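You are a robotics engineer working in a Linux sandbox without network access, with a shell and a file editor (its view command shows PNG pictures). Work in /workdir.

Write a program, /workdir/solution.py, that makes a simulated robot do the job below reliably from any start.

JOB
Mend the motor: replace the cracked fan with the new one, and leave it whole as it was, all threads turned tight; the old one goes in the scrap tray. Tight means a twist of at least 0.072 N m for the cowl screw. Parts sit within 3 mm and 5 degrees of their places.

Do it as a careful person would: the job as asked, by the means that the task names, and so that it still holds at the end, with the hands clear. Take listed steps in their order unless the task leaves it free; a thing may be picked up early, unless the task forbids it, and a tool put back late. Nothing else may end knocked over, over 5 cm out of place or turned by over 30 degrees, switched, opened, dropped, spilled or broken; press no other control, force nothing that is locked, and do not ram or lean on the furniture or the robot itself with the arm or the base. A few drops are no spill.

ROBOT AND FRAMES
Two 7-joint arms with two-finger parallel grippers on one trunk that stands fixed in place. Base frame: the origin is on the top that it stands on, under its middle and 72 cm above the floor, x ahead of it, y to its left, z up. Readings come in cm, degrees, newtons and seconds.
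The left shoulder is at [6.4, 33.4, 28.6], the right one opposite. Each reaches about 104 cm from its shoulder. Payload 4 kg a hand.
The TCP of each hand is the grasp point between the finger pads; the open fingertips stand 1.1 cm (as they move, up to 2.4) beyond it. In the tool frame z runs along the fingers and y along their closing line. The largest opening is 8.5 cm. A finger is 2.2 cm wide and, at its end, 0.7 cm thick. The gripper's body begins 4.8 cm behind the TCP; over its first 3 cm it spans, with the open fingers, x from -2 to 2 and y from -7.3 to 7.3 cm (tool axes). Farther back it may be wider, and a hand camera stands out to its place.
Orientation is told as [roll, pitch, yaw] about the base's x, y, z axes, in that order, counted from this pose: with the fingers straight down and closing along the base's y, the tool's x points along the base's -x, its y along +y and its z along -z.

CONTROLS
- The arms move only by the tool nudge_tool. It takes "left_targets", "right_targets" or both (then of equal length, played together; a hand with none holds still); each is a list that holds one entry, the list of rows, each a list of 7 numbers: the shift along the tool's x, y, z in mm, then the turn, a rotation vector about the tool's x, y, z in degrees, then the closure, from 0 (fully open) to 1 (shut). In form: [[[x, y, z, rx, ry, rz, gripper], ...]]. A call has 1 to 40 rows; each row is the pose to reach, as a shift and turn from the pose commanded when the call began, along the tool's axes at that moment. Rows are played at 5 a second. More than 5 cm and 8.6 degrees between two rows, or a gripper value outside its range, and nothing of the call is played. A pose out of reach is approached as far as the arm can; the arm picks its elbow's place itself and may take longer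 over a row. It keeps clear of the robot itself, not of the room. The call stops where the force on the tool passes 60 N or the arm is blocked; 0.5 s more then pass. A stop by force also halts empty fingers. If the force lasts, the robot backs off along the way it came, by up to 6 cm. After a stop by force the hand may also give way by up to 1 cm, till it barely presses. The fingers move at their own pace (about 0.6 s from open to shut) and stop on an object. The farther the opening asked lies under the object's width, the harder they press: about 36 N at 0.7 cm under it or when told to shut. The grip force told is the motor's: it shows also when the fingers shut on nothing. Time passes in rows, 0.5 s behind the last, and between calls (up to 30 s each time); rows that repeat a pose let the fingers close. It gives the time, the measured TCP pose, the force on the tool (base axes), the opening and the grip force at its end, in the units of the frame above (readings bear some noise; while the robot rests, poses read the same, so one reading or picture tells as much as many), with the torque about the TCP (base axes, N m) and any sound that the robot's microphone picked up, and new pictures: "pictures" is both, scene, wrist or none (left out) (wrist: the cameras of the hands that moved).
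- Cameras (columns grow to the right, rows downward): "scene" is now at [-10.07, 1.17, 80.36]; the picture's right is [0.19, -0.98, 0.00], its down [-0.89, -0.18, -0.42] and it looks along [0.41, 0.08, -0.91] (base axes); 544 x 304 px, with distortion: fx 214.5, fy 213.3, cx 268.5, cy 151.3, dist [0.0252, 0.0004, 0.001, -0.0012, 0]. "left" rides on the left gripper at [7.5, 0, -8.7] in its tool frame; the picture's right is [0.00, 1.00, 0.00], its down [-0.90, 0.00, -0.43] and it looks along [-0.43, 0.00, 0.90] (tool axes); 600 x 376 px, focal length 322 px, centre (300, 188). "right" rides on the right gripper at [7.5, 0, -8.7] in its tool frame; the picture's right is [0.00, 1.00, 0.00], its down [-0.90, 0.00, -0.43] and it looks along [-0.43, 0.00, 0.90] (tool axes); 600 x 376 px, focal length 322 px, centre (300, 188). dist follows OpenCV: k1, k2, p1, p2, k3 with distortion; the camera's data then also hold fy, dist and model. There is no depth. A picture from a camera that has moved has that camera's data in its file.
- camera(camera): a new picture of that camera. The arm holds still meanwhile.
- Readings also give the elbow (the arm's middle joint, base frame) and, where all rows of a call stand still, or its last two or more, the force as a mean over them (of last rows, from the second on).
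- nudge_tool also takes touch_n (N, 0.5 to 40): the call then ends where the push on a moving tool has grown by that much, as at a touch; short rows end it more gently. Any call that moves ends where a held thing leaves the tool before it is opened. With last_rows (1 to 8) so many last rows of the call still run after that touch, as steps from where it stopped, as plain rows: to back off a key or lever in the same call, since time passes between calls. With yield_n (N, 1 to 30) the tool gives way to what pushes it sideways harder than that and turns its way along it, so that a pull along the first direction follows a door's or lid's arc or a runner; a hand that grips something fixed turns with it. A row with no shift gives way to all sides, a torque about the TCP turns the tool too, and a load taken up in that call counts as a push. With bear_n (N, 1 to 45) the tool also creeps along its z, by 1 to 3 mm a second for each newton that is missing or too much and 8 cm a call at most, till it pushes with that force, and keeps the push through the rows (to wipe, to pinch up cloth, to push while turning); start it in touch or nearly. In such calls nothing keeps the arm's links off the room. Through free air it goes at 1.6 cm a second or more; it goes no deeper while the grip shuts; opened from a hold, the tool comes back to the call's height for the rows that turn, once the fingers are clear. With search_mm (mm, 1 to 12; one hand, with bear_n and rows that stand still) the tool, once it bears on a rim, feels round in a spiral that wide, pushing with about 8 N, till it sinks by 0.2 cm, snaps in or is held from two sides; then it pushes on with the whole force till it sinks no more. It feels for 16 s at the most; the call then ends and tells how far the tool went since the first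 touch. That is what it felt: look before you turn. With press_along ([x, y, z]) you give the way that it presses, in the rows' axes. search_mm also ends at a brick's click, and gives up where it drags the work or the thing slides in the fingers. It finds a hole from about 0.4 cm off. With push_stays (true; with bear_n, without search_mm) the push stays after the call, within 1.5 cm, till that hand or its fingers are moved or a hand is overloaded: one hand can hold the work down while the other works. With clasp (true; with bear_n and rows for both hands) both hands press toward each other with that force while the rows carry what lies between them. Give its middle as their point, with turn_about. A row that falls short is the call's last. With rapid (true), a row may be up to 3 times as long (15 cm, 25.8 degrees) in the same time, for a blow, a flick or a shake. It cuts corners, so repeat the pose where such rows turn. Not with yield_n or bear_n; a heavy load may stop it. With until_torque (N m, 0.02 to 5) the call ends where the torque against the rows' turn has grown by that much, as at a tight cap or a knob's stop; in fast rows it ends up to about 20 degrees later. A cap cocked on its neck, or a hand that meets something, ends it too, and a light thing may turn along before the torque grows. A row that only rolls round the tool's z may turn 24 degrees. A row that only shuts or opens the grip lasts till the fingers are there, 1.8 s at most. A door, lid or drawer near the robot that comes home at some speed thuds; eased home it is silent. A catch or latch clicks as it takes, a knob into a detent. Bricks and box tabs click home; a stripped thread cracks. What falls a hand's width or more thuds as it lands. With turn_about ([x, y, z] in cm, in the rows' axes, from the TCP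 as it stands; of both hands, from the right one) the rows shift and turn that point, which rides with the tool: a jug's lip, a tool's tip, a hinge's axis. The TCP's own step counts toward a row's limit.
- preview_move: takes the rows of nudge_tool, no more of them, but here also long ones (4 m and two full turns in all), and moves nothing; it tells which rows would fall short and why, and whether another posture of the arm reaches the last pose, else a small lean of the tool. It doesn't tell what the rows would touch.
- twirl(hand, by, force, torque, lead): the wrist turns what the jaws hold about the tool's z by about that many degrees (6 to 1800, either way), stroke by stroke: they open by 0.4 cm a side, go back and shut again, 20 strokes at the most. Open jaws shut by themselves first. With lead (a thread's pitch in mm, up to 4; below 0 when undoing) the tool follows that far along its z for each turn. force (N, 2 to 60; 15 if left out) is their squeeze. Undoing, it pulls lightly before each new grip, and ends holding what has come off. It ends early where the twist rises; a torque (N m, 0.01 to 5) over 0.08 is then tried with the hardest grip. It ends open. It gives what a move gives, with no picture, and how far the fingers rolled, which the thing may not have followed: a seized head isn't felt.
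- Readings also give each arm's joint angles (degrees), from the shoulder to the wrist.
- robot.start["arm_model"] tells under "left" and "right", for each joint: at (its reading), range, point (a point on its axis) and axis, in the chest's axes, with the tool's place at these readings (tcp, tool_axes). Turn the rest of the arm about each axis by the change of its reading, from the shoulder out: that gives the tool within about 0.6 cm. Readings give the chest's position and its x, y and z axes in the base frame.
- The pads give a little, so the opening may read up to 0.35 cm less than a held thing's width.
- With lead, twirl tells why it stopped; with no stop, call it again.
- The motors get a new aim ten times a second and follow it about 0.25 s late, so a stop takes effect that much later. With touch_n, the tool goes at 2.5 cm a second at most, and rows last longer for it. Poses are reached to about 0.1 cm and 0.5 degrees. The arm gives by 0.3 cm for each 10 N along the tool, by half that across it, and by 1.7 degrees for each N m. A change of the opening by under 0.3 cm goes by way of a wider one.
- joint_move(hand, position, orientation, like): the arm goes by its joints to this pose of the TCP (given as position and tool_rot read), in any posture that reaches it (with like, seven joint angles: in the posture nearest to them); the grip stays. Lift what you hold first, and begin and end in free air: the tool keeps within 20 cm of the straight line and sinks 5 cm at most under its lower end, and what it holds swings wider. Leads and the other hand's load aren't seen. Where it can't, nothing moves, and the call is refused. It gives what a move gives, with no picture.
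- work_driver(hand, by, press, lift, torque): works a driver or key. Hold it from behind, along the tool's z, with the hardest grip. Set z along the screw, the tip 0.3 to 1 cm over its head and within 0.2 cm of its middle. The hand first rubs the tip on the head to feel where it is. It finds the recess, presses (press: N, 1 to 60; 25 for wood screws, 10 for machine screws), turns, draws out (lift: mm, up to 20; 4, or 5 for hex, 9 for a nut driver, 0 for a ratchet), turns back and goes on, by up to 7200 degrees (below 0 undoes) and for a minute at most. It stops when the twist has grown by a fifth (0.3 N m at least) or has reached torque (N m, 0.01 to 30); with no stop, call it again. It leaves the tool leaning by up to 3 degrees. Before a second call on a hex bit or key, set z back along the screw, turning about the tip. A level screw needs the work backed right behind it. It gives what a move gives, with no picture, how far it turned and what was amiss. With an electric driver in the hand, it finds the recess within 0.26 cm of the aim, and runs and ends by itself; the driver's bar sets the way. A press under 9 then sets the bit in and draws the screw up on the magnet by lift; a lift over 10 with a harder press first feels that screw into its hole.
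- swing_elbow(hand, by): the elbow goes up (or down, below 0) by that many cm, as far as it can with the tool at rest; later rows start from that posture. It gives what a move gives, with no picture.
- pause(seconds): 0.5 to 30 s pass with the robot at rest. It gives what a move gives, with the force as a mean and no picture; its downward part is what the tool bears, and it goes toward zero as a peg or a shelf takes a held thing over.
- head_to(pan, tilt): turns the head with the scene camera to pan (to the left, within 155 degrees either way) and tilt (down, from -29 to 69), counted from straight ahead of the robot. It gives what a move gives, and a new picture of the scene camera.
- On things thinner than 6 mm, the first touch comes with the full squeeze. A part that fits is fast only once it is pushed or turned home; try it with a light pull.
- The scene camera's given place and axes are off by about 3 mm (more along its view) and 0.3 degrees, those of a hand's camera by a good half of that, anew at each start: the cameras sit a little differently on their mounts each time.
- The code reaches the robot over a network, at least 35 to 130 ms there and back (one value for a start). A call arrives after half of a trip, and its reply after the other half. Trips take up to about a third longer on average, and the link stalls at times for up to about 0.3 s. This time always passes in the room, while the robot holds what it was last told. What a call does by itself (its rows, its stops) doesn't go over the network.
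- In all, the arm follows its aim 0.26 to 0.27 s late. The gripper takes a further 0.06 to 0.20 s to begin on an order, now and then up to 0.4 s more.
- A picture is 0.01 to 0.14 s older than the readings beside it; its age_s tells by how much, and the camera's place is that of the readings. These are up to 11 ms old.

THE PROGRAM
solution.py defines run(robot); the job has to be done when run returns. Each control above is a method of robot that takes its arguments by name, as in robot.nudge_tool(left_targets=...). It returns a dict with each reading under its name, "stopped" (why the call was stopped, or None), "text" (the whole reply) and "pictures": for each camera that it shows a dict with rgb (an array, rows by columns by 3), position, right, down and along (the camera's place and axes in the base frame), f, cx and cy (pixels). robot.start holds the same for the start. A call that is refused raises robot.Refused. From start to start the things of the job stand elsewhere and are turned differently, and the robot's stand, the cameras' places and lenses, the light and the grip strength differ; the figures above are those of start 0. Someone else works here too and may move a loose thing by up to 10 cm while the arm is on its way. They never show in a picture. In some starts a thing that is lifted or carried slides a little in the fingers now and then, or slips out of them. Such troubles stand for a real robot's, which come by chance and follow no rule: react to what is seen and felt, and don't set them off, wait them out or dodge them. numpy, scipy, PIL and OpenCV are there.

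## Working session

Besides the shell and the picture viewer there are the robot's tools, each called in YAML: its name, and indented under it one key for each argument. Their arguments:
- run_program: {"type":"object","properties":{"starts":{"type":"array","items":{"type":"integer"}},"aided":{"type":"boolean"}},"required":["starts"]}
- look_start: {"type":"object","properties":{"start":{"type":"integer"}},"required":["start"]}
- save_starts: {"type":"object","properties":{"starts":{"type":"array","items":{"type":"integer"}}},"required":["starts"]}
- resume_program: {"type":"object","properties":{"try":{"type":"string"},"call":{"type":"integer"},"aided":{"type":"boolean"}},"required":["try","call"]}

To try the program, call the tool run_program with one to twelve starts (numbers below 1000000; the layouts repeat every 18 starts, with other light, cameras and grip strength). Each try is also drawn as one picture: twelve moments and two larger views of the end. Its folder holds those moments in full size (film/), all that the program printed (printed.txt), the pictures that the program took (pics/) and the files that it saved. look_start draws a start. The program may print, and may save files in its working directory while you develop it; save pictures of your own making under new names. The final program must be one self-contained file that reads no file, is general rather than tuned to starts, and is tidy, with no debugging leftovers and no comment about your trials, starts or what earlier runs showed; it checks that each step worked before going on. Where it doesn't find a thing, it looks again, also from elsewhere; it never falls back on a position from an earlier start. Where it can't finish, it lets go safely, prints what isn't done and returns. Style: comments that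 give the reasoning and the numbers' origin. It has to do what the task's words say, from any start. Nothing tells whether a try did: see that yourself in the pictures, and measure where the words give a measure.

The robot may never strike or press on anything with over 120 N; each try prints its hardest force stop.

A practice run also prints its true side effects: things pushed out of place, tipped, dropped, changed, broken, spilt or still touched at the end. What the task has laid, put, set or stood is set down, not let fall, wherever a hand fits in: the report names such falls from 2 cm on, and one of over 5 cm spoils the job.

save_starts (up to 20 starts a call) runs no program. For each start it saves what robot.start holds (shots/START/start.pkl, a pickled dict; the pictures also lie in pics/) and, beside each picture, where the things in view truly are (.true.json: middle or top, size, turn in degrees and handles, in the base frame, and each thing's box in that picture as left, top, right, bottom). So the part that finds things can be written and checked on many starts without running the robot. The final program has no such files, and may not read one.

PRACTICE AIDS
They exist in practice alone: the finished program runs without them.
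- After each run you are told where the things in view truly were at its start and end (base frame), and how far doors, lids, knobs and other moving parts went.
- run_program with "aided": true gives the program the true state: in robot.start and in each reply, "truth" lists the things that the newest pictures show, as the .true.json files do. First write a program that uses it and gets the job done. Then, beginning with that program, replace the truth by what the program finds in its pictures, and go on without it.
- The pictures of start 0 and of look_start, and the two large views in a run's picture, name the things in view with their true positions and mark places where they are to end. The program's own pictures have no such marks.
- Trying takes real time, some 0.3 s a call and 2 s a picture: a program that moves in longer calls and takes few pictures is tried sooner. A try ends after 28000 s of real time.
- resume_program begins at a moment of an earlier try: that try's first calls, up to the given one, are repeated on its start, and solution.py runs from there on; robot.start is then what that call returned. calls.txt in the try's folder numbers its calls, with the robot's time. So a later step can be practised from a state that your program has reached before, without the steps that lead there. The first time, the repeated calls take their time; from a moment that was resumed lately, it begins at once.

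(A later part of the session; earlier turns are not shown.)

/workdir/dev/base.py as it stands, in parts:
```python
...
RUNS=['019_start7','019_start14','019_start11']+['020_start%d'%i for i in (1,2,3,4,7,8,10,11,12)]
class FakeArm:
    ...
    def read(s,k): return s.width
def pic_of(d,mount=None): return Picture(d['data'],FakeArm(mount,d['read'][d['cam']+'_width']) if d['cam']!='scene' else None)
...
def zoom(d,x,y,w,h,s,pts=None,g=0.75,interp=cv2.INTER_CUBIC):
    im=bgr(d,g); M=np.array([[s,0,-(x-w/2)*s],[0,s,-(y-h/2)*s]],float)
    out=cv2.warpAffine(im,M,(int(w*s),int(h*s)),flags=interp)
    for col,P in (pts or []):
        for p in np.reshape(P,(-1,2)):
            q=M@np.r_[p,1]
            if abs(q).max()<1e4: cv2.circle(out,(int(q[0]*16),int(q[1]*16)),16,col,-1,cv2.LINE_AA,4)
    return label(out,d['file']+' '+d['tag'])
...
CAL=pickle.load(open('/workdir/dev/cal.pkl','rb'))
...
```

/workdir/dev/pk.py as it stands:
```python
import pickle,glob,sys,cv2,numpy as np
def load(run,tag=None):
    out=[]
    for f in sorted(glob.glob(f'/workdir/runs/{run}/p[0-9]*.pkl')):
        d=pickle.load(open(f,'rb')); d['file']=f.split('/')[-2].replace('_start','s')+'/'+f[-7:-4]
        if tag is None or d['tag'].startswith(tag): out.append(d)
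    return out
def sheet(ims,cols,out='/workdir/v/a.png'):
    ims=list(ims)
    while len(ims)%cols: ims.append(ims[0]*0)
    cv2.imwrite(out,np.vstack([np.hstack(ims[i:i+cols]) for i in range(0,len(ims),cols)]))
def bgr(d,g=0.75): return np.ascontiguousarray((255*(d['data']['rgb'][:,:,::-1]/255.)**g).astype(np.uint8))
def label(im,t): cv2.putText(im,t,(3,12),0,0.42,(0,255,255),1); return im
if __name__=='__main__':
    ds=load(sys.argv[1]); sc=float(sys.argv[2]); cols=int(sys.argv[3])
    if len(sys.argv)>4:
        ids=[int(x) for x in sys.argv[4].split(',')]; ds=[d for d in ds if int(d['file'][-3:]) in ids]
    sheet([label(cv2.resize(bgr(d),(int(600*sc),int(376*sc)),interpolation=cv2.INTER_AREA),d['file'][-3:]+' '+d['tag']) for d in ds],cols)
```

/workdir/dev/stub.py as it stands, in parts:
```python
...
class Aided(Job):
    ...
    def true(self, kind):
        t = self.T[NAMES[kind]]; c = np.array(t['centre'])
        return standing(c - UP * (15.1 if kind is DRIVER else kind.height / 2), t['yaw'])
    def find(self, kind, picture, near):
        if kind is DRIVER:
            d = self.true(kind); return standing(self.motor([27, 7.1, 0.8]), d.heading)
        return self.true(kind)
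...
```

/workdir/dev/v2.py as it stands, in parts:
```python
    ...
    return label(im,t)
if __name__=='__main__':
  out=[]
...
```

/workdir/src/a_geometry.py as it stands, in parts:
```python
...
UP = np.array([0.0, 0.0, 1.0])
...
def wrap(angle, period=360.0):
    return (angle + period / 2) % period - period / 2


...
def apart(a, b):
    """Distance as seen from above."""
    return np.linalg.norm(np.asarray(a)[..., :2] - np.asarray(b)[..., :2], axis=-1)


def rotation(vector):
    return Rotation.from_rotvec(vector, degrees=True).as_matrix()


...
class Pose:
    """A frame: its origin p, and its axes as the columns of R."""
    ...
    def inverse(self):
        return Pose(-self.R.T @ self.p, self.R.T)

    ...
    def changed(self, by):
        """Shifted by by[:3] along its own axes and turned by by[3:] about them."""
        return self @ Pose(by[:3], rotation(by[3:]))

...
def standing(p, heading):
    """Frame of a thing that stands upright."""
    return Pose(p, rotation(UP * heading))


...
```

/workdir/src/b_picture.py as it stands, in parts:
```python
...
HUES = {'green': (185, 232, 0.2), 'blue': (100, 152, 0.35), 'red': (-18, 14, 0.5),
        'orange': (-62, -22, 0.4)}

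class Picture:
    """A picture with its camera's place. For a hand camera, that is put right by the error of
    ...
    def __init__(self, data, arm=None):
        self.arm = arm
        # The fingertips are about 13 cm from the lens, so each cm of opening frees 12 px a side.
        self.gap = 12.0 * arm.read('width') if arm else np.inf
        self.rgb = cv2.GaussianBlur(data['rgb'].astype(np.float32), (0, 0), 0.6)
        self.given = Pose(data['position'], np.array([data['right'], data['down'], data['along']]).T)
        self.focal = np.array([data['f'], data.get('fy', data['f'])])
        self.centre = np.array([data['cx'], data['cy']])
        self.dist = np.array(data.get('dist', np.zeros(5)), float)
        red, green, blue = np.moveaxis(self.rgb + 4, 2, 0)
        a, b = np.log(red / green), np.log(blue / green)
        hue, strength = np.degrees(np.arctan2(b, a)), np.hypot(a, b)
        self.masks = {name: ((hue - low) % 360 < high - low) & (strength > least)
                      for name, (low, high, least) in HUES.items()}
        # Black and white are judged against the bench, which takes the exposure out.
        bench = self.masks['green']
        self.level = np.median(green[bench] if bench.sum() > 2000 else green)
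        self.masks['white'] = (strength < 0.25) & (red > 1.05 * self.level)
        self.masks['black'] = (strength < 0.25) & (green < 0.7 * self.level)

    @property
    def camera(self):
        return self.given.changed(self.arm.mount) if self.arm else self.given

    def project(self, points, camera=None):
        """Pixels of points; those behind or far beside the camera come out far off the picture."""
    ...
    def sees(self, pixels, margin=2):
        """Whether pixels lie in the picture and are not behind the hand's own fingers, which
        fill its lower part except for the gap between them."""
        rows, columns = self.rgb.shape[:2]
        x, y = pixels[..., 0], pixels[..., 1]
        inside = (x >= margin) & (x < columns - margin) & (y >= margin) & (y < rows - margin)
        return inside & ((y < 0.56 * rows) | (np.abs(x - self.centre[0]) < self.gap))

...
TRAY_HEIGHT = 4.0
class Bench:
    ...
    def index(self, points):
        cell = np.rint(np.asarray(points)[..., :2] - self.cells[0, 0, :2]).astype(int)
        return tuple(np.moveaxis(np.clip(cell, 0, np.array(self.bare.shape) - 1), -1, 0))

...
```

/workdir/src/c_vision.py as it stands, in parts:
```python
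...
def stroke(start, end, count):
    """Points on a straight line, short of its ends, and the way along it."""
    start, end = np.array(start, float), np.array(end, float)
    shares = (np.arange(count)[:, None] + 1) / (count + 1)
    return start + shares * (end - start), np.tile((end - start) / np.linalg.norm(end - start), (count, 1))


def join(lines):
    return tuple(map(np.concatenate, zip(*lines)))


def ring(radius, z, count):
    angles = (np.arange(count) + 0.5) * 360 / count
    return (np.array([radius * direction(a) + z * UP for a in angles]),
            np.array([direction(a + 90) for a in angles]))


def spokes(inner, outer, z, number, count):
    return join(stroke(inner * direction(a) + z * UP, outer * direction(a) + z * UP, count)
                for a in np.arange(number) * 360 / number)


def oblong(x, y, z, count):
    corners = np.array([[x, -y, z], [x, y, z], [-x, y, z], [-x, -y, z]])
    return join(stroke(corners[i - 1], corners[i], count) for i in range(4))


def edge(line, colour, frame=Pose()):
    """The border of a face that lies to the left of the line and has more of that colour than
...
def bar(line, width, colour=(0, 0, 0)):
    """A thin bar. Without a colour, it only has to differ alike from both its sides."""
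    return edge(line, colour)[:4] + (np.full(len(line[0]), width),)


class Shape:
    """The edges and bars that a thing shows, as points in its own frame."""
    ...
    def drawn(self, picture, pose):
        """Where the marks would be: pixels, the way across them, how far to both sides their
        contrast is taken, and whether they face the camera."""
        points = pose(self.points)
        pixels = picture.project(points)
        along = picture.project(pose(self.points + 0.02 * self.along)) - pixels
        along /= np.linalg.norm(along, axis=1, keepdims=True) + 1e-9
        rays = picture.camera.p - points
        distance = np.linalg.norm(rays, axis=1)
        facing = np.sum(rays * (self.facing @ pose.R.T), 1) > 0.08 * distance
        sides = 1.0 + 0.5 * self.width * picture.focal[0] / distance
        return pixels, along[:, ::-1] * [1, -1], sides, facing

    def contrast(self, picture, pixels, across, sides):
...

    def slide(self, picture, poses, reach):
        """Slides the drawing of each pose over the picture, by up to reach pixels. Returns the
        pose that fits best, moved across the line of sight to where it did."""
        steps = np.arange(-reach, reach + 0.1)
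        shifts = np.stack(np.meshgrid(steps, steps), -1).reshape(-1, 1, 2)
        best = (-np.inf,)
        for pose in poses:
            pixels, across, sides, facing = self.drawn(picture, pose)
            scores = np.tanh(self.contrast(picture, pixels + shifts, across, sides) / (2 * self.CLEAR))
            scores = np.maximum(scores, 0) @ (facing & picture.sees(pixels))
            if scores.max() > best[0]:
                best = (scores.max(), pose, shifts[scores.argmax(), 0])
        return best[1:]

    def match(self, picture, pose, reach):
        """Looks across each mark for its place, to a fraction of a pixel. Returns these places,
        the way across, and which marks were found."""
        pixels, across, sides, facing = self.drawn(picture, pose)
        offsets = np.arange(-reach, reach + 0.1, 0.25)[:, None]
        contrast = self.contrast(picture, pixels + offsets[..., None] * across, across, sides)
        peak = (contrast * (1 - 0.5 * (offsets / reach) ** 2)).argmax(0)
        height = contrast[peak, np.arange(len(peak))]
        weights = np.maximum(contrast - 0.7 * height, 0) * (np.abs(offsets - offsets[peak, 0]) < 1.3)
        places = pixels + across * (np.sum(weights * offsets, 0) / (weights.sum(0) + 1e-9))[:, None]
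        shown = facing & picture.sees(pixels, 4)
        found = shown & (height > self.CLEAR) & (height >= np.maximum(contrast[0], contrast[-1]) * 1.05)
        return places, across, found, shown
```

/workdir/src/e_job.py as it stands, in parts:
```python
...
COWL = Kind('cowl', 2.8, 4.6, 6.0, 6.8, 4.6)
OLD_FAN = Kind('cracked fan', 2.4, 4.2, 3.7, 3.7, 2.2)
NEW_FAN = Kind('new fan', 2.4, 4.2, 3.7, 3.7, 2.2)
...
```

```bash
cd /workdir && python3 - <<'E'
s=open('src/c_vision.py').read()
s=s[:s.index('    def slide(')]
s+='''    def slide(self, picture, poses, reach):
        """Slides the drawing of each pose over the picture, by up to reach pixels. Returns the
        pose and the shift that fit best. A mark that should show but doesn't counts against."""
        steps = np.arange(-reach, reach + 0.1)
        shifts = np.stack(np.meshgrid(steps, steps), -1).reshape(-1, 1, 2)
        best = (-np.inf,)
        for pose in poses:
            pixels, across, sides, shown = self.drawn(picture, pose)
            contrast = np.maximum(self.contrast(picture, pixels + shifts, across, sides), 0)
            scores = (np.tanh(contrast / (2 * self.CLEAR)) - 0.3) @ shown
            if scores.max() > best[0]:
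                best = (scores.max(), pose, shifts[scores.argmax(), 0])
        return best[1:]

    def match(self, picture, pose, reach, shift=0):
        """Looks across each mark for its place, to a fraction of a pixel. Returns these places,
        the way across, and a weight from 1 (just where expected) to 0 (not found)."""
        pixels, across, sides, shown = self.drawn(picture, pose)
        steps = np.arange(-reach, reach + 0.1, 0.25)[:, None]
        contrast = self.contrast(picture, pixels + shift + steps[..., None] * across, across, sides)
        peak = (contrast * (1 - 0.5 * (steps / reach) ** 2)).argmax(0)
        height = contrast[peak, np.arange(len(peak))]
        crest = np.maximum(contrast - 0.7 * height, 0) * (np.abs(steps - steps[peak, 0]) < 1.3)
        offset = np.sum(crest * steps, 0) / (crest.sum(0) + 1e-9)
        found = shown & (height > self.CLEAR) & (height > 1.05 * np.maximum(contrast[0], contrast[-1]))
        return pixels + shift + across * offset[:, None], across, found / (1 + (3 * offset / reach) ** 2)

    def fit(self, pictures, placed, spread, shift=0):
        """Least squares for the unknowns of placed, which gives the thing's pose for each picture.
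        spread is how far each may be from 0. Returns them, and the share of marks that agree."""
        unknown = np.zeros(len(spread))
        for reach in (4.0, 3.0, 2.0, 2.0, 2.0):
            matches = [self.match(picture, pose, reach, shift)
                       for picture, pose in zip(pictures, placed(unknown * spread))]
            shift = 0

            def misses(guess):
                return np.concatenate([0.5 * guess] + [
                    np.sum((picture.project(pose(self.points)) - places) * across, 1) * np.sqrt(weights)
                    for picture, pose, (places, across, weights)
                    in zip(pictures, placed(guess * spread), matches)])
            unknown = least_squares(misses, unknown, method='lm').x
        shown = sum(self.drawn(picture, pose)[3].sum() for picture, pose in zip(pictures, placed(unknown * spread)))
        return unknown * spread, sum(np.sum(weights > 0.4) for _, _, weights in matches) / max(shown, 20)

    def place(self, picture, poses, reach, spread, pivot=(0, 0, 0)):
        """The best of poses, refined. It may shift and turn about pivot as spread says."""
        pose, shift = self.slide(picture, poses, reach)

        def placed(change):
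            return [(pose @ Pose(pivot)).changed(change) @ Pose(pivot).inverse()]
        change, share = self.fit([picture], placed, np.array(spread, float), shift)
        return placed(change)[0], share


def spots(picture, looks, near=None, within=np.inf):
    """Likely places of a thing, the best first. Each entry of looks tells a colour, a height and
    the radii between which it shows around the thing's axis, and how much that counts."""
    step = 0.5
    x, y = np.meshgrid(np.arange(-60, 110, step), np.arange(-105, 105, step), indexing='ij')
    scores = np.zeros(x.shape, np.float32)
    for colour, z, inner, outer, weight in looks:
        pixels = picture.project(np.stack([x, y, 0 * x + z], -1))
        shows = np.where(picture.sees(pixels), picture.shows(colour, pixels), 0.25).astype(np.float32)
        radii = step * np.hypot(*np.indices((2 * int(outer / step) + 1,) * 2) - int(outer / step))
        kernel = ((radii >= inner) & (radii <= outer)).astype(np.float32)
        scores += weight * cv2.filter2D(shows, -1, kernel / kernel.sum())
    scores /= sum(max(weight, 0) for *_, weight in looks)
    cells = np.stack([x, y, 0 * x], -1)
    if near is not None:
        scores[apart(cells, near) > within] = 0
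    found = []
    while len(found) < 4 and scores.max() > 0.4:
        found.append((scores.max(), cells[np.unravel_index(scores.argmax(), scores.shape)]))
        scores[apart(cells, found[-1][1]) < 6] = 0
    return found
'''
s=s.replace("""        return pixels, along[:, ::-1] * [1, -1], sides, facing
""","""        return pixels, along[:, ::-1] * [1, -1], sides, facing & picture.sees(pixels, 4)
""").replace("and whether they face the camera.","and whether the camera can see them.")
open('src/c_vision.py','w').write(s)
s=open('src/b_picture.py').read()
s=s.replace("""        self.masks['white'] = (strength < 0.25) & (red > 1.05 * self.level)
        self.masks['black'] = (strength < 0.25) & (green < 0.7 * self.level)
""","""        self.masks['white'] = (strength < 0.25) & (red > 0.8 * self.level)
        self.masks['dark'] = np.maximum(red, green) < 0.75 * self.level
""")
open('src/b_picture.py','w').write(s)
E
cat > dev/shapes.py <<'E'
GREY=(1/3,1/3,1/3)
def grille(z,colour=(0,0,0)):
    return [bar(ring(r,z,36),0.2,colour) for r in (2.06,2.86,3.65)]+[bar(spokes(2.2,4.2,z,6,6),0.2,colour)]
PLATE=edge(oblong(8.475,7.475,1.2,24),(1,0,0))
MOTOR_S=Shape(PLATE,*grille(15.8,(0,0,1)))
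ear=join([stroke([4.9,-.96,.24],[6.76,-.96,.24],4),stroke([6.76,-.96,.24],[6.76,.96,.24],4),stroke([6.76,.96,.24],[4.9,.96,.24],4)])
COWL_S=Shape(*grille(3.4),*[edge(ear,(0,-1,0),standing((0,0,0),a)) for a in (0,180)])
def fan(c): return Shape(edge(ring(3.6,.22,50),c), edge(ring(1.19,2.2,16),GREY), edge(oblong(.32,.435,2.2,4),np.negative(GREY)), bar(spokes(2.1,3.5,1.0,10,4),0.12,GREY))
FAN_S=fan((1,0,0)); OLD_S=fan((1,-1,0))
arm_=join([stroke([.11,-.11,21.9],[.5,-.11,21.9],3),stroke([.5,-.11,21.9],[.5,.11,21.9],1),stroke([.5,.11,21.9],[.11,.11,21.9],3)])
DRIVER_S=Shape(*[edge(oblong(3.225,1.29,0,14),(0,0,-1),standing((0,0,0),h)@Pose((2.124,0,15.708),rotation([0,90,0]))) for h in (0,180)],*[edge(arm_,(1,0,0),standing((0,0,0),h)) for h in (0,90,180,270)])
TRAY_S=Shape(edge(oblong(7,8,4,16),(1,-1,0)))
LOOKS=dict(motor=[('orange',1.2,5.5,7.5,1.5),('green',0,12,14,0.7),('dark',15.8,0,4,0.7),('white',1.2,9,14,-0.5)],
 fan=[('white',0.6,0,3.2,1),('green',0,4.5,6,1)],
 old=[('orange',0.6,0,3.2,1),('green',0,4.5,6,0.5),('orange',0,4.5,6,-0.5)],
 cowl=[('dark',2.5,0,4.5,1),('dark',2.5,6,8,-1),('green',0,7.5,9,0.5)],
 driver=[('blue',z,0,2,1) for z in (12.5,17,22)]+[('blue',17,3.5,6,-2)],
 tray=[('red',3,0,8,1),('red',3,9.5,12,-1)])
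E
cat > dev/t1.py <<'E'
exec(open('/workdir/dev/base.py').read()); exec(open('/workdir/dev/shapes.py').read())
import json
# scene pictures: coarse spots
names=dict(motor='fan cowl',fan='new fan',driver='electric cross screwdriver',tray='scrap tray')
for st in list(range(18))+list(range(1001,1021)):
    S=pickle.load(open(f'/workdir/shots/{st}/start.pkl','rb')); pic=Picture(S['pictures']['scene'])
    tj=json.load(open(glob.glob(f'/workdir/shots/{st}/pics/*scene*.true.json')[0])); tj=tj if isinstance(tj,list) else tj['things']
    T={t['name']:np.array(t.get('centre',t.get('top'))) for t in tj if 'centre' in t or 'top' in t}
    line='%4d '%st
    for k,n in names.items():
        f=spots(pic,LOOKS[k])
        line+='| %-6s%-36s'%(k,' '.join('%.2f(%s)'%(s,'%.1f'%apart(p,T[n]) if n in T else '?') for s,p in f[:3]))
    print(line)
E
python3 dev/t1.py
```

```text
   0 | motor 0.66(1.1) 0.47(6.5) 0.41(46.3)      | fan   1.00(1.0) 0.83(108.9) 0.80(39.0)    | driver0.61(1.6) 0.52(7.7) 0.44(4.8)       | tray  0.92(1.0) 0.42(6.9)                 
   1 | motor 0.44(33.1) 0.43(0.6) 0.43(54.9)     | fan   0.82(57.7) 0.75(1.6) 0.75(70.8)     | driver0.86(0.6)                           | tray  0.89(0.4) 0.44(6.4) 0.43(5.6)       
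   2 | motor 0.66(0.6) 0.49(6.2) 0.42(11.4)      | fan   1.00(0.0) 0.80(32.6) 0.69(58.1)     | driver0.62(0.8) 0.52(7.7) 0.47(5.8)       | tray  0.92(0.4)                           
   3 | motor 0.46(1.2) 0.46(48.3) 0.44(40.4)     | fan   0.96(0.8) 0.80(45.4) 0.78(47.9)     | driver0.80(1.1)                           | tray  0.93(0.0) 0.42(6.0)                 
   4 | motor 0.52(0.7) 0.44(60.7)                | fan   0.99(0.8) 0.77(46.6) 0.74(51.9)     | driver0.93(?)                             | tray  0.92(0.6) 0.40(5.5)                 
   5 | motor 0.48(57.3) 0.47(61.8) 0.44(33.5)    | fan   0.79(1.2) 0.75(65.1) 0.73(61.4)     | driver0.81(0.4)                           | tray  0.92(0.5) 0.42(6.0) 0.40(6.1)       
   6 | motor 0.45(0.3) 0.41(34.0) 0.40(61.7)     | fan   0.78(48.0) 0.75(64.8) 0.72(61.1)    | driver0.84(0.7)                           | tray  0.92(0.4) 0.43(5.6) 0.41(6.4)       
   7 | motor 0.66(1.6) 0.44(59.8) 0.43(40.7)     | fan   1.00(0.5) 0.80(42.1) 0.79(33.5)     | driver0.60(0.6) 0.52(6.0) 0.41(6.3)       | tray  0.92(0.4) 0.40(6.3)                 
   8 | motor 0.65(1.0) 0.47(57.2) 0.44(48.6)     | fan   1.00(0.5) 0.80(44.9) 0.79(40.2)     | driver0.66(0.9) 0.54(8.1) 0.48(5.3)       | tray  0.91(1.1) 0.42(5.1) 0.41(6.9)       
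   9 | motor 0.45(48.4) 0.45(1.8) 0.44(41.9)     | fan   0.71(55.3) 0.69(42.1) 0.68(69.1)    | driver0.78(1.2)                           | tray  0.89(0.7) 0.45(5.7)                 
  10 | motor 0.50(0.7) 0.44(61.1)                | fan   1.00(0.4) 0.73(17.7) 0.73(35.6)     | driver0.93(?)                             | tray  0.90(0.3) 0.41(6.2)                 
  11 | motor 0.48(0.8)                           | fan   0.97(0.4) 0.79(38.1) 0.76(98.6)     | driver0.87(?)                             | tray  0.92(0.9)                           
  12 | motor 0.46(0.8)                           | fan   1.00(0.5) 0.77(101.0) 0.75(108.7)   | driver0.90(?)                             | tray  0.93(0.9) 0.41(5.7)                 
  13 | motor 0.52(0.4)                           | fan   1.00(0.2) 0.78(54.7) 0.74(45.5)     | driver0.93(0.4)                           | tray  0.92(0.4)                           
  14 | motor 0.46(55.3) 0.45(60.3) 0.44(33.7)    | fan   0.98(0.7) 0.79(49.7) 0.79(50.3)     | driver0.84(0.7)                           | tray  0.52(2.4)                           
  15 | motor 0.46(1.7) 0.45(60.3) 0.44(33.5)     | fan   0.79(39.1) 0.76(63.2) 0.73(66.0)    | driver0.85(0.4)                           | tray  0.93(0.3) 0.42(6.4)                 
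  16 | motor 0.44(59.3) 0.44(33.4) 0.43(64.2)    | fan   0.82(59.6) 0.79(54.3) 0.78(40.9)    | driver0.83(1.1)                           | tray  0.90(0.4) 0.45(5.8) 0.41(6.3)       
  17 | motor 0.47(1.6) 0.46(48.2) 0.46(57.4)     | fan   0.84(59.2) 0.81(53.8) 0.69(38.6)    | driver0.83(0.6)                           | tray  0.88(0.9) 0.46(5.4) 0.41(6.7)       
1001 | motor 0.46(29.1) 0.42(0.4) 0.42(132.4)    | fan   1.00(99.6) 0.99(0.7) 0.98(105.6)    | driver0.91(?)                             | tray  0.93(0.3) 0.41(6.3)                 
1002 | motor 0.45(132.8) 0.44(26.6) 0.42(0.8)    | fan   1.00(0.6) 0.84(131.8) 0.79(122.9)   | driver0.90(?)                             | tray  0.95(0.9)                           
1003 | motor 0.55(0.4) 0.41(29.5)                | fan   0.99(0.4) 0.78(42.2) 0.73(42.7)     | driver0.93(0.4)                           | tray  0.92(0.3) 0.40(5.7)                 
1004 | motor 0.48(0.2) 0.46(54.1) 0.46(44.2)     | fan   1.00(0.9) 0.79(50.7) 0.78(44.2)     | driver0.84(0.7)                           | tray  0.51(2.5)                           
1005 | motor 0.47(63.1) 0.44(62.5) 0.42(58.5)    | fan   0.78(38.4) 0.76(62.2) 0.75(59.1)    | driver0.83(0.7)                           | tray  0.91(0.6) 0.43(6.5) 0.42(5.6)       
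1006 | motor 0.47(61.6) 0.45(1.3) 0.44(32.6)     | fan   0.80(41.2) 0.77(60.4) 0.73(61.3)    | driver0.81(1.1)                           | tray  0.92(1.3) 0.42(6.1)                 
1007 | motor 0.47(58.1) 0.46(0.9) 0.45(52.0)     | fan   0.84(61.2) 0.79(38.6) 0.79(53.6)    | driver0.81(1.1)                           | tray  0.89(0.7) 0.43(6.7) 0.43(5.4)       
1008 | motor 0.67(1.1) 0.46(7.1) 0.45(56.9)      | fan   1.00(0.7) 0.80(37.4) 0.80(38.7)     | driver0.57(0.6) 0.54(7.5)                 | tray  0.92(0.1) 0.41(6.0)                 
1009 | motor 0.46(0.9) 0.44(32.9) 0.44(60.2)     | fan   0.82(57.3) 0.78(52.0) 0.76(0.9)     | driver0.79(0.9)                           | tray  0.88(0.5) 0.43(6.1) 0.43(5.9)       
1010 | motor 0.66(1.1) 0.50(6.6) 0.45(59.7)      | fan   1.00(0.5) 0.81(32.6) 0.81(101.7)    | driver0.68(1.0) 0.55(7.3) 0.50(6.2)       | tray  0.91(0.6) 0.41(6.0)                 
1011 | motor 0.47(56.4) 0.47(62.4) 0.46(0.9)     | fan   0.99(1.0) 0.84(51.5) 0.82(45.7)     | driver0.81(1.1)                           | tray  0.91(0.7) 0.44(6.6) 0.41(5.5)       
1012 | motor 0.48(0.7) 0.45(59.3) 0.41(29.1)     | fan   1.00(0.7) 0.77(57.2) 0.71(56.7)     | driver0.94(?)                             | tray  0.91(0.6) 0.41(5.6)                 
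1013 | motor 0.47(0.7) 0.44(57.0) 0.41(55.7)     | fan   0.86(1.1) 0.79(56.3) 0.75(60.4)     | driver0.84(0.7)                           | tray  0.92(0.3) 0.42(5.8) 0.41(6.5)       
1014 | motor 0.47(59.9) 0.42(1.6) 0.42(66.0)     | fan   0.80(59.9) 0.78(50.4) 0.72(23.9)    | driver0.83(0.4)                           | tray  0.91(0.4) 0.44(6.5) 0.43(5.6)       
1015 | motor 0.66(1.0) 0.44(6.8) 0.43(61.5)      | fan   1.00(0.2) 0.80(33.1) 0.80(42.1)     | driver0.58(0.3) 0.52(7.1)                 | tray  0.92(0.1) 0.41(6.2)                 
1016 | motor 0.66(1.2) 0.45(54.9) 0.45(7.2)      | fan   1.00(0.6) 0.79(44.8) 0.78(40.5)     | driver0.64(0.2) 0.53(7.7) 0.40(6.2)       | tray  0.91(0.5) 0.42(5.6) 0.40(6.5)       
1017 | motor 0.48(53.5) 0.47(60.6) 0.46(60.0)    | fan   0.75(76.3) 0.74(36.8) 0.74(71.6)    | driver0.85(1.1)                           | tray  0.90(0.3) 0.43(5.7) 0.41(6.3)       
1018 | motor 0.50(0.4) 0.47(30.2) 0.46(132.4)    | fan   1.00(0.3) 0.82(110.9) 0.78(35.8)    | driver0.91(?)                             | tray  0.91(0.2) 0.42(6.2)                 
1019 | motor 0.48(0.4) 0.46(29.3)                | fan   1.00(0.7) 0.81(122.5) 0.77(38.2)    | driver0.90(?)                             | tray  0.92(0.3) 0.42(6.3)                 
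1020 | motor 0.43(27.9) 0.42(1.1)                | fan   1.00(0.6) 0.81(103.2) 0.79(33.3)    | driver0.89(?)                             | tray  0.93(0.6)                           
```

```bash
cd /workdir && cat > dev/t2.py <<'E'
exec(open('/workdir/dev/base.py').read())
out=[]
for st in (5,14,1005,1001,1020,7):
    S=pickle.load(open(f'/workdir/shots/{st}/start.pkl','rb')); pic=Picture(S['pictures']['scene'])
    im=label(bgr(dict(data=S['pictures']['scene'])),str(st)); m=np.zeros_like(im)
    for k,c in dict(green=(0,110,0),white=(200,200,200),dark=(70,40,70),blue=(255,0,0),red=(0,0,255),orange=(0,160,255)).items(): m[pic.masks[k]]=c
    out+=[im,m]
sheet([out[i] for i in (0,2,4,1,3,5,6,8,10,7,9,11)],3)
E
python3 dev/t2.py
```

```text
(no output)
```

View /workdir/v/a.png

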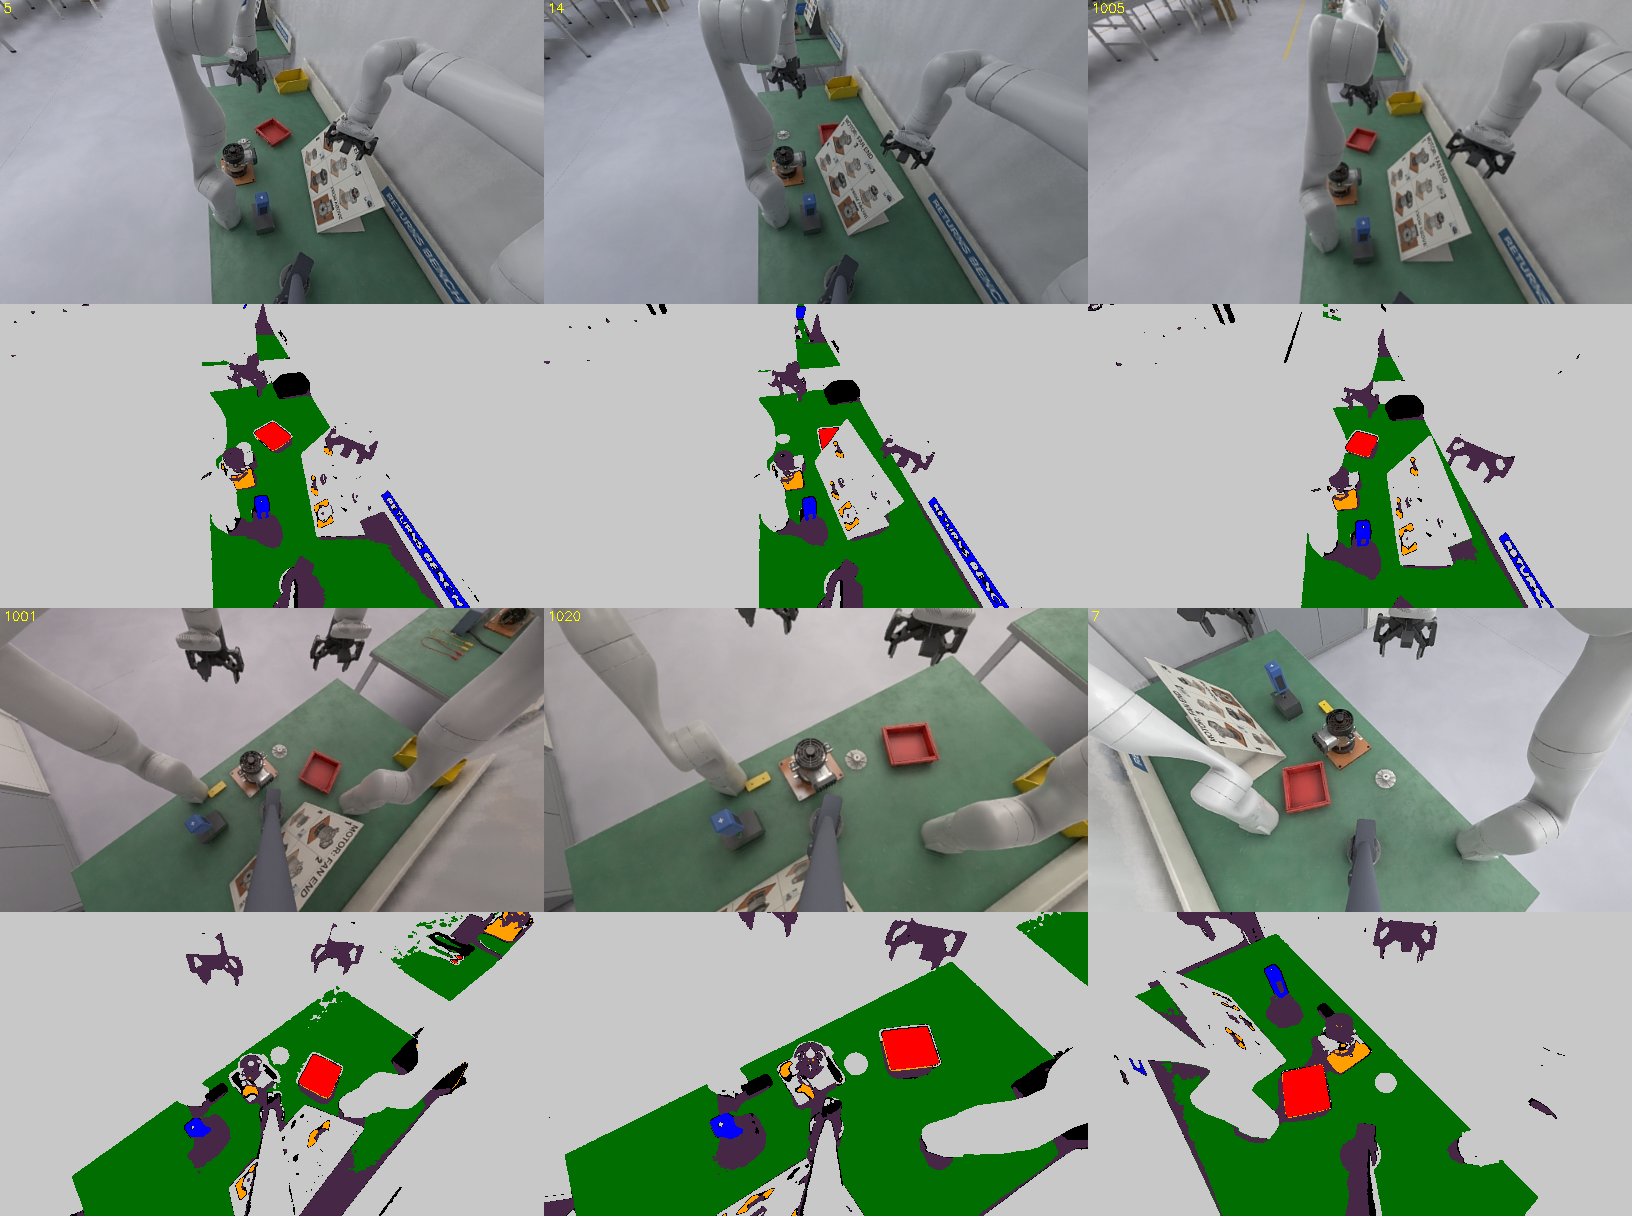

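```bash
cd /workdir && python3 - <<'E'
s=open('src/c_vision.py').read()
s=s[:s.index('def spots(')]
s+='''def spots(picture, looks, near, within):
    """Likely places of a thing, the best first, with a score up to 1. Each entry of looks is a
    colour that has to show (or with 'not' must not), at some height, between two radii around the
    thing's axis. The shares multiply, so that no single colour makes a find."""
    step = 0.5
    offsets = np.arange(-within - 15, within + 15, step)
    cells = np.stack(np.meshgrid(near[0] + offsets, near[1] + offsets, [0.0]), -1)[:, :, 0]
    scores = (apart(cells, near) < within).astype(np.float32)
    for colour, z, inner, outer in looks:
        pixels = picture.project(cells + z * UP)
        shows = picture.shows(colour.split()[-1], pixels) ^ colour.startswith('not')
        shows = np.where(picture.sees(pixels), shows, 0.15 if inner == 0 else 0.5).astype(np.float32)
        radii = step * np.hypot(*np.indices((2 * int(outer / step) + 1,) * 2) - int(outer / step))
        kernel = ((radii >= inner) & (radii <= outer)).astype(np.float32)
        scores *= cv2.filter2D(shows, -1, kernel / kernel.sum())
    found = []
    while len(found) < 3 and scores.max() > 0.02:
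        found.append((scores.max(), cells[np.unravel_index(scores.argmax(), scores.shape)]))
        scores[apart(cells, found[-1][1]) < 8] = 0
    return found
'''
open('src/c_vision.py','w').write(s)
s=open('dev/shapes.py').read()
s=s[:s.index('LOOKS=')]+'''LOOKS=dict(motor=[('orange',1.2,0,8),('green',0,10,14),('dark',15.8,0,4.2)],
 fan=[('white',0.6,0,3.4),('not white',0,4.2,5.5),('green',0,4.2,5.5)],
 old=[('orange',0.6,0,3.4),('not orange',0,4.2,5.5)],
 cowl=[('dark',2.5,0,4.5),('not green',4.6,0,1.2),('not dark',2.5,6.5,8),('green',0,7.5,9)],
 driver=[('blue',z,0,2) for z in (12.5,17,22)]+[('not blue',17,3.5,6),('green',0,10,14)],
 tray=[('red',3,0,8),('not red',3,9.5,12)])
'''
open('dev/shapes.py','w').write(s)
E
sed -i "s/f=spots(pic,LOOKS\[k\])/f=spots(pic,LOOKS[k],(0,0),110)/" dev/t1.py
sed -i "s/'orange': (-62, -22, 0.4)/'orange': (-66, -18, 0.27)/" src/b_picture.py; python3 dev/t1.py
```

```text
   0 | motor 0.40(1.6) 0.08(9.3) 0.06(11.4)      | fan   0.96(0.9) 0.33(38.6) 0.29(32.1)     | driver0.23(0.8)                           | tray  0.92(1.0) 0.39(9.0) 0.36(7.2)       
   1 | motor 0.17(1.9) 0.07(9.8) 0.03(56.8)      | fan   0.40(1.6) 0.40(11.5) 0.29(62.5)     | driver0.57(0.6)                           | tray  0.90(0.4) 0.40(8.6) 0.39(7.7)       
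   2 | motor 0.36(2.0) 0.12(10.0) 0.06(11.6)     | fan   1.00(0.0) 0.35(32.2) 0.23(25.5)     | driver0.27(0.8)                           | tray  0.92(0.4) 0.36(7.8) 0.36(8.5)       
   3 | motor 0.19(1.7) 0.07(9.7) 0.04(43.7)      | fan   0.68(0.7) 0.33(19.2) 0.28(49.3)     | driver0.44(1.1)                           | tray  0.93(0.0) 0.39(8.1) 0.37(8.1)       
   4 | motor 0.12(0.3) 0.07(8.6) 0.02(31.5)      | fan   0.85(1.2) 0.30(57.0) 0.29(29.9)     | driver0.58(?)                             | tray  0.92(0.6) 0.37(7.6) 0.36(8.7)       
   5 | motor 0.18(1.5) 0.08(9.7) 0.03(56.3)      | fan   0.50(1.2) 0.28(58.6) 0.27(42.4)     | driver0.49(0.9)                           | tray  0.92(0.5) 0.39(8.1) 0.38(8.1)       
   6 | motor 0.17(1.5) 0.08(9.6) 0.05(35.4)      | fan   0.40(11.9) 0.36(48.6) 0.27(65.9)    | driver0.45(0.7)                           | tray  0.92(0.4) 0.40(7.7) 0.38(8.5)       
   7 | motor 0.33(2.5) 0.07(10.4) 0.05(10.7)     | fan   1.00(0.6) 0.33(41.7) 0.30(33.0)     | driver0.28(0.6)                           | tray  0.93(0.4) 0.38(8.4) 0.37(7.8)       
   8 | motor 0.36(2.3) 0.07(10.2) 0.04(11.6)     | fan   0.95(0.9) 0.31(44.9) 0.29(40.2)     | driver0.38(0.9)                           | tray  0.91(1.1) 0.39(7.2) 0.38(9.0)       
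   9 | motor 0.16(1.6) 0.08(9.4)                 | fan   0.36(14.5) 0.24(38.4) 0.21(51.0)    | driver0.43(1.2)                           | tray  0.89(0.7) 0.40(7.8) 0.37(8.6)       
  10 | motor 0.10(1.9) 0.05(12.0)                | fan   0.99(0.4) 0.38(30.8) 0.35(51.3)     | driver0.60(?)                             | tray  0.91(0.3) 0.38(8.3) 0.36(8.0)       
  11 | motor 0.07(1.1) 0.03(8.7)                 | fan   0.94(0.9) 0.32(11.6) 0.31(24.1)     | driver0.40(?)                             | tray  0.92(0.9) 0.37(7.4) 0.36(8.7)       
  12 | motor 0.07(0.4) 0.04(11.0)                | fan   0.91(0.5) 0.33(23.4) 0.30(38.6)     | driver0.65(?)                             | tray  0.93(0.9) 0.38(7.8) 0.36(8.5)       
  13 | motor 0.19(1.8) 0.07(11.9) 0.02(49.4)     | fan   0.77(0.2) 0.32(54.6) 0.27(50.3)     | driver0.55(0.4)                           | tray  0.92(0.4) 0.37(8.2) 0.37(7.8)       
  14 | motor 0.16(2.6) 0.06(10.6) 0.02(56.5)     | fan   0.71(0.4) 0.40(19.1) 0.34(42.9)     | driver0.52(0.7)                           | tray  0.52(2.4) 0.30(10.2) 0.23(9.8)      
  15 | motor 0.20(1.7) 0.06(9.8) 0.02(57.0)      | fan   0.38(13.7) 0.29(40.5) 0.29(55.7)    | driver0.54(0.4)                           | tray  0.93(0.3) 0.38(8.4) 0.38(7.8)       
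  16 | motor 0.14(1.7) 0.06(9.8)                 | fan   0.50(1.5) 0.35(10.1) 0.33(54.7)     | driver0.52(0.9)                           | tray  0.90(0.4) 0.41(7.8) 0.38(8.3)       
  17 | motor 0.17(1.2) 0.08(9.3) 0.04(34.5)      | fan   0.32(14.8) 0.23(39.7) 0.20(44.7)    | driver0.40(0.6)                           | tray  0.89(0.9) 0.41(7.5) 0.38(8.6)       
1001 | motor 0.14(0.4) 0.04(7.8)                 | fan   0.52(0.3) 0.40(40.8) 0.28(46.0)     | driver0.73(?)                             | tray  0.93(0.3) 0.39(8.3) 0.36(7.8)       
1002 | motor 0.07(0.8) 0.03(7.3)                 | fan   0.97(1.0) 0.37(22.8) 0.32(8.7)      | driver0.74(?)                             | tray  0.95(0.9) 0.36(8.5) 0.36(7.8)       
1003 | motor 0.19(1.6) 0.07(9.4)                 | fan   0.94(0.2) 0.30(56.1) 0.29(50.7)     | driver0.73(0.4)                           | tray  0.92(0.3) 0.38(7.8) 0.36(8.4)       
1004 | motor 0.20(1.6) 0.08(9.5) 0.03(51.8)      | fan   0.96(0.4) 0.40(19.5) 0.35(40.7)     | driver0.50(0.7)                           | tray  0.51(2.4) 0.29(9.9) 0.26(10.1)      
1005 | motor 0.16(3.0) 0.05(10.7) 0.02(50.9)     | fan   0.38(13.2) 0.29(55.3) 0.28(39.8)    | driver0.52(0.7)                           | tray  0.91(0.6) 0.40(8.5) 0.39(7.6)       
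1006 | motor 0.15(0.9) 0.07(8.9) 0.03(31.0)      | fan   0.45(1.7) 0.40(9.2) 0.34(41.8)      | driver0.48(1.1)                           | tray  0.92(1.3) 0.39(8.0) 0.36(8.3)       
1007 | motor 0.17(1.2) 0.07(9.2) 0.03(67.6)      | fan   0.42(14.2) 0.30(39.3) 0.29(56.1)    | driver0.49(1.1)                           | tray  0.89(0.7) 0.39(8.7) 0.39(7.4)       
1008 | motor 0.38(2.1) 0.08(11.4) 0.07(10.3)     | fan   0.97(0.1) 0.32(37.7) 0.30(38.6)     | driver0.20(0.6)                           | tray  0.93(0.1) 0.38(8.0) 0.37(8.1)       
1009 | motor 0.15(1.7) 0.08(9.8) 0.03(54.0)      | fan   0.55(0.4) 0.42(12.5) 0.29(62.9)     | driver0.44(0.9)                           | tray  0.89(0.5) 0.40(8.2) 0.39(8.1)       
1010 | motor 0.39(3.1) 0.10(11.3) 0.06(11.8)     | fan   0.99(0.5) 0.35(32.6) 0.31(48.7)     | driver0.34(1.0)                           | tray  0.92(0.6) 0.38(8.1) 0.36(8.2)       
1011 | motor 0.20(1.0) 0.08(9.3) 0.04(59.5)      | fan   0.75(1.0) 0.36(18.5) 0.27(49.4)     | driver0.47(1.1)                           | tray  0.91(0.7) 0.40(8.6) 0.38(7.5)       
1012 | motor 0.15(1.3) 0.07(9.5)                 | fan   0.70(0.7) 0.32(57.6) 0.32(45.3)     | driver0.74(?)                             | tray  0.91(0.6) 0.38(7.7) 0.36(8.7)       
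1013 | motor 0.17(1.6) 0.09(9.3) 0.05(35.5)      | fan   0.66(1.1) 0.28(8.4) 0.24(55.0)      | driver0.44(0.7)                           | tray  0.92(0.3) 0.39(7.8) 0.38(8.4)       
1014 | motor 0.13(2.3) 0.06(10.2) 0.04(35.5)     | fan   0.38(11.8) 0.35(51.1) 0.26(3.3)     | driver0.44(0.9)                           | tray  0.91(0.4) 0.41(8.5) 0.40(7.7)       
1015 | motor 0.36(1.6) 0.08(9.6) 0.03(8.8)       | fan   0.99(0.3) 0.33(41.6) 0.29(32.0)     | driver0.26(0.3)                           | tray  0.92(0.1) 0.38(8.2) 0.36(7.9)       
1016 | motor 0.39(1.9) 0.10(9.8) 0.04(11.4)      | fan   0.96(0.6) 0.33(44.5) 0.27(40.5)     | driver0.35(0.2)                           | tray  0.91(0.5) 0.39(7.6) 0.38(8.5)       
1017 | motor 0.14(1.0) 0.06(9.3) 0.03(71.7)      | fan   0.37(14.6) 0.26(37.8) 0.25(69.3)    | driver0.57(1.1)                           | tray  0.90(0.3) 0.39(7.9) 0.39(8.4)       
1018 | motor 0.16(0.4) 0.05(8.5)                 | fan   0.82(0.3) 0.33(52.5) 0.30(53.1)     | driver0.75(?)                             | tray  0.91(0.2) 0.38(8.4) 0.36(7.9)       
1019 | motor 0.12(0.4) 0.04(8.4)                 | fan   0.94(0.7) 0.33(46.3) 0.27(37.8)     | driver0.72(?)                             | tray  0.92(0.3) 0.39(8.3) 0.37(7.8)       
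1020 | motor 0.09(0.9) 0.03(12.6)                | fan   0.96(0.5) 0.31(32.9) 0.29(92.6)     | driver0.68(?)                             | tray  0.93(0.6) 0.37(7.9) 0.36(8.3)       
```

```bash
cd /workdir && cat >> src/c_vision.py <<'E'


# ----------------------------------------------------------------------------------- the things
# Sizes are measured from hand camera pictures of the parts, to about 0.02 cm for the marks.

COWL_SEAT, FAN_SEAT = 12.4, 12.9    # heights at which they rest on the motor
SCREW_OUT, SCREW_TOP = 5.8, 13.2    # tight screw heads: from the axis along the ears, and height
LUG_END = 6.9                       # the lugs under the ears end this far from the axis
STAND_TOP, TIP_IN_STAND = 7.0, 0.8
TRAY_FLOOR = 0.4
RED, GREY = np.array([1.0, 0, 0]), np.full(3, 1 / 3)


def grille(z, colour=(0, 0, 0)):
    lines = [ring(radius, z, 36) for radius in (2.06, 2.86, 3.65)] + [spokes(2.2, 4.2, z, 6, 6)]
    return bar(join(lines), 0.2, colour)


def around(line, colour, number, frame=Pose()):
    return [edge(line, colour, standing((0, 0, 0), a) @ frame) for a in np.arange(number) * 360 / number]


def prong(root, end, half_width, z, count):
    corners = [[root, -half_width, z], [end, -half_width, z], [end, half_width, z], [root, half_width, z]]
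    return join(stroke(a, b, count) for a, b in zip(corners, corners[1:]))


def fan_shape(against_bench):
    """Disc, hub, bore and ten blades. The bore is shorter along x, as the shaft is along the ears."""
    return Shape(edge(ring(3.6, 0.22, 50), against_bench), edge(ring(1.19, 2.2, 16), GREY),
                 edge(oblong(0.32, 0.435, 2.2, 5), -GREY), bar(spokes(2.1, 3.5, 1.0, 10, 4), 0.12, GREY))


class Kind:
    """A kind of thing. Its frame has its origin in the middle of its foot, with z up; all kinds
    look the same after half a turn."""

    def __init__(self, name, looks, shape, least, radius, height, round_=False, give=(1, 1, 0, 0, 0, 10),
                 width=None, opening=None, grip_height=0.0):
        self.name, self.looks, self.shape = name, looks, shape
        self.least = least              # share of its marks that has to agree for a find
        self.radius, self.height, self.round = radius, height, round_
        self.give = give                # how far a fit may shift (cm) and turn (degrees) it
        self.width, self.opening, self.grip_height = width, opening, grip_height

    def fitted(self, picture, pose, leeway):
        """Its true pose, if it stands within leeway cm of pose, however it is turned."""
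        def turned(pose, step):
            return [pose.changed([0, 0, 0, 0, 0, a]) for a in range(-90, 90, step)]
        distance = np.linalg.norm(pose([0, 0, self.height]) - picture.camera.p)
        reach = np.ceil(leeway * picture.focal[0] / distance)
        pivot = [0, 0, self.grip_height]
        # A round thing's middle shows at any turn. The turn comes next, and is chosen once more
        # when all else fits, as only a few marks tell one blade or spoke from the next.
        for step, reach in ((60 if self.round else 6, reach), (4, 2), (12 if self.round else 90, 0)):
            pose, share = self.shape.place(picture, turned(pose, step), reach, self.give, pivot)
        return pose, share

    def find(self, picture, near, within):
        for _, place in spots(picture, self.looks, near, within):
            pose, share = self.fitted(picture, standing(place + near[2] * UP, 0), 1.2)
            if share >= self.least:
                return pose, share
        return None, 0


# Its plate, and the grille of its cowl high above that. x runs along the cowl's ears.
MOTOR = Kind('motor', [('orange', 1.2, 0, 8), ('green', 0, 10, 14), ('dark', 15.8, 0, 4.2)],
             Shape(edge(oblong(8.475, 7.475, 1.2, 30), RED), grille(15.8, (0, 0, 1))), 0.4, 9.0, 17.0, True)
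COWL = Kind('cowl', [('dark', 2.5, 0, 4.5), ('not green', 4.6, 0, 1.2), ('not dark', 2.5, 6.5, 8), ('green', 0, 7.5, 9)],
            Shape(grille(3.4), *around(prong(4.9, 6.76, 0.96, 0.24, 4), (0, -1, 0), 2)), 0.4, 6.8, 4.6, True,
            width=2.8, opening=4.6, grip_height=6.0)
NEW_FAN = Kind('new fan', [('white', 0.6, 0, 3.4), ('not white', 0, 4.2, 5.5), ('green', 0, 4.2, 5.5)],
               fan_shape(RED), 0.6, 3.7, 2.2, True, width=2.4, opening=4.2, grip_height=3.7)
OLD_FAN = Kind('cracked fan', [('orange', 0.6, 0, 3.4), ('not orange', 0, 4.2, 5.5)],
               fan_shape((1, -1, 0)), 0.4, 3.7, 2.2, True, width=2.4, opening=4.2, grip_height=3.7)
# Its origin is the bit's tip. Black pads face along x, a white cross is on top, the way bar runs along y.
DRIVER = Kind('driver', [('blue', z, 0, 2) for z in (12.5, 17, 22)] + [('not blue', 17, 3.5, 6), ('green', 0, 10, 14)],
              Shape(*around(oblong(3.225, 1.29, 0, 14), (0, 0, -1), 2, Pose((2.124, 0, 15.71), rotation([0, 90, 0]))),
                    *around(prong(0.11, 0.5, 0.11, 21.9, 2), RED, 4)), 0.7, 3.2, 21.9, give=(1, 1, 0.1, 1.5, 1.5, 10),
              width=4.2, opening=6.6, grip_height=18.6)
TRAY = Kind('scrap tray', [('red', 3, 0, 8), ('not red', 3, 9.5, 12)],
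            Shape(edge(oblong(7, 8, TRAY_HEIGHT, 16), (1, -1, 0))), 0.4, 6.0, TRAY_HEIGHT)
HOLE = Shape(edge(ring(0.47, STAND_TOP, 24), -GREY))
E
cat > dev/t3.py <<'E'
exec(open('/workdir/dev/base.py').read())
import time
NAMES={COWL:'fan cowl',OLD_FAN:'cracked fan',NEW_FAN:'new fan',DRIVER:'electric cross screwdriver',TRAY:'scrap tray',MOTOR:'fan cowl'}
def true(d,kind):
    t=d['T'][NAMES[kind]]; c=np.array(t.get('centre',t.get('top')))
    z={DRIVER:c[2]-15.1,TRAY:0,MOTOR:0}.get(kind,c[2]-kind.height/2)
    return standing([c[0],c[1],z],t['yaw'])
def overlay(d,pic,kind,pose,half=1.4,n=300):
    S=kind if isinstance(kind,Shape) else kind.shape
    px,ac,si,sh=S.drawn(pic,pose); pl,_,w=S.match(pic,pose,2)
    c=px[sh].mean(0) if sh.any() else np.array([300,188]); size=max(60,half*2*abs(px[sh]-c).max()) if sh.any() else 376
    return cv2.resize(zoom(d,c[0],c[1],size,size,n/size,[((0,255,0),px[sh&(w>0.4)]),((0,0,255),px[sh&(w<=0.4)])]),(n,n))
if __name__=='__main__':
  kind=eval(sys.argv[1]); tags=sys.argv[2].split(','); out=[]; rng=np.random.default_rng(0)
  for run in RUNS:
    cam,mount,p,h=CAL[run]; line=run[:3]+'s'+run[9:].ljust(2)
    for d in load(run):
        if d['tag'] not in tags: continue
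        T=true(d,kind)
        if kind is COWL and T.p[2]>5 or kind is NEW_FAN and T.p[2]>5: continue
        pic=pic_of(d,mount if d['cam']==cam else None); t=time.time()
        pose,share=kind.find(pic,T.p+np.r_[rng.normal(0,2,2),0],14)
        if pose is None: line+=' | %s NONE %.2f'%(d['file'][-2:],kind.fitted(pic,T,0.3)[1]); out.append(overlay(d,pic,kind,T)); continue
        e=(pose([0,0,15.1])-T([0,0,15.1])) if kind is DRIVER else pose.p-T.p
        dy=wrap(pose.heading-T.heading,180)
        line+=' | %s %.2f %4.0f° s%.2f'%(d['file'][-2:],np.linalg.norm(e[:2]),dy,share)
        if abs(dy)>3 or np.linalg.norm(e[:2])>0.25 or share<float(sys.argv[3]): out.append(overlay(d,pic,kind,pose))
    print(line,'%.1fs'%(time.time()-t))
  if out: sheet(out[:24],6)
  print(len(out))
E
python3 dev/t3.py NEW_FAN "find new fan,near new fan" 0.8; python3 dev/t3.py COWL "find cowl,near cowl,left cowl" 0.6
```

```text
Traceback (most recent call last):
  File "/workdir/dev/t3.py", line 28, in <module>
    print(line,'%.1fs'%(time.time()-t))
                                    ^
NameError: name 't' is not defined
Traceback (most recent call last):
  File "/workdir/dev/t3.py", line 28, in <module>
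    print(line,'%.1fs'%(time.time()-t))
                                    ^
NameError: name 't' is not defined
```

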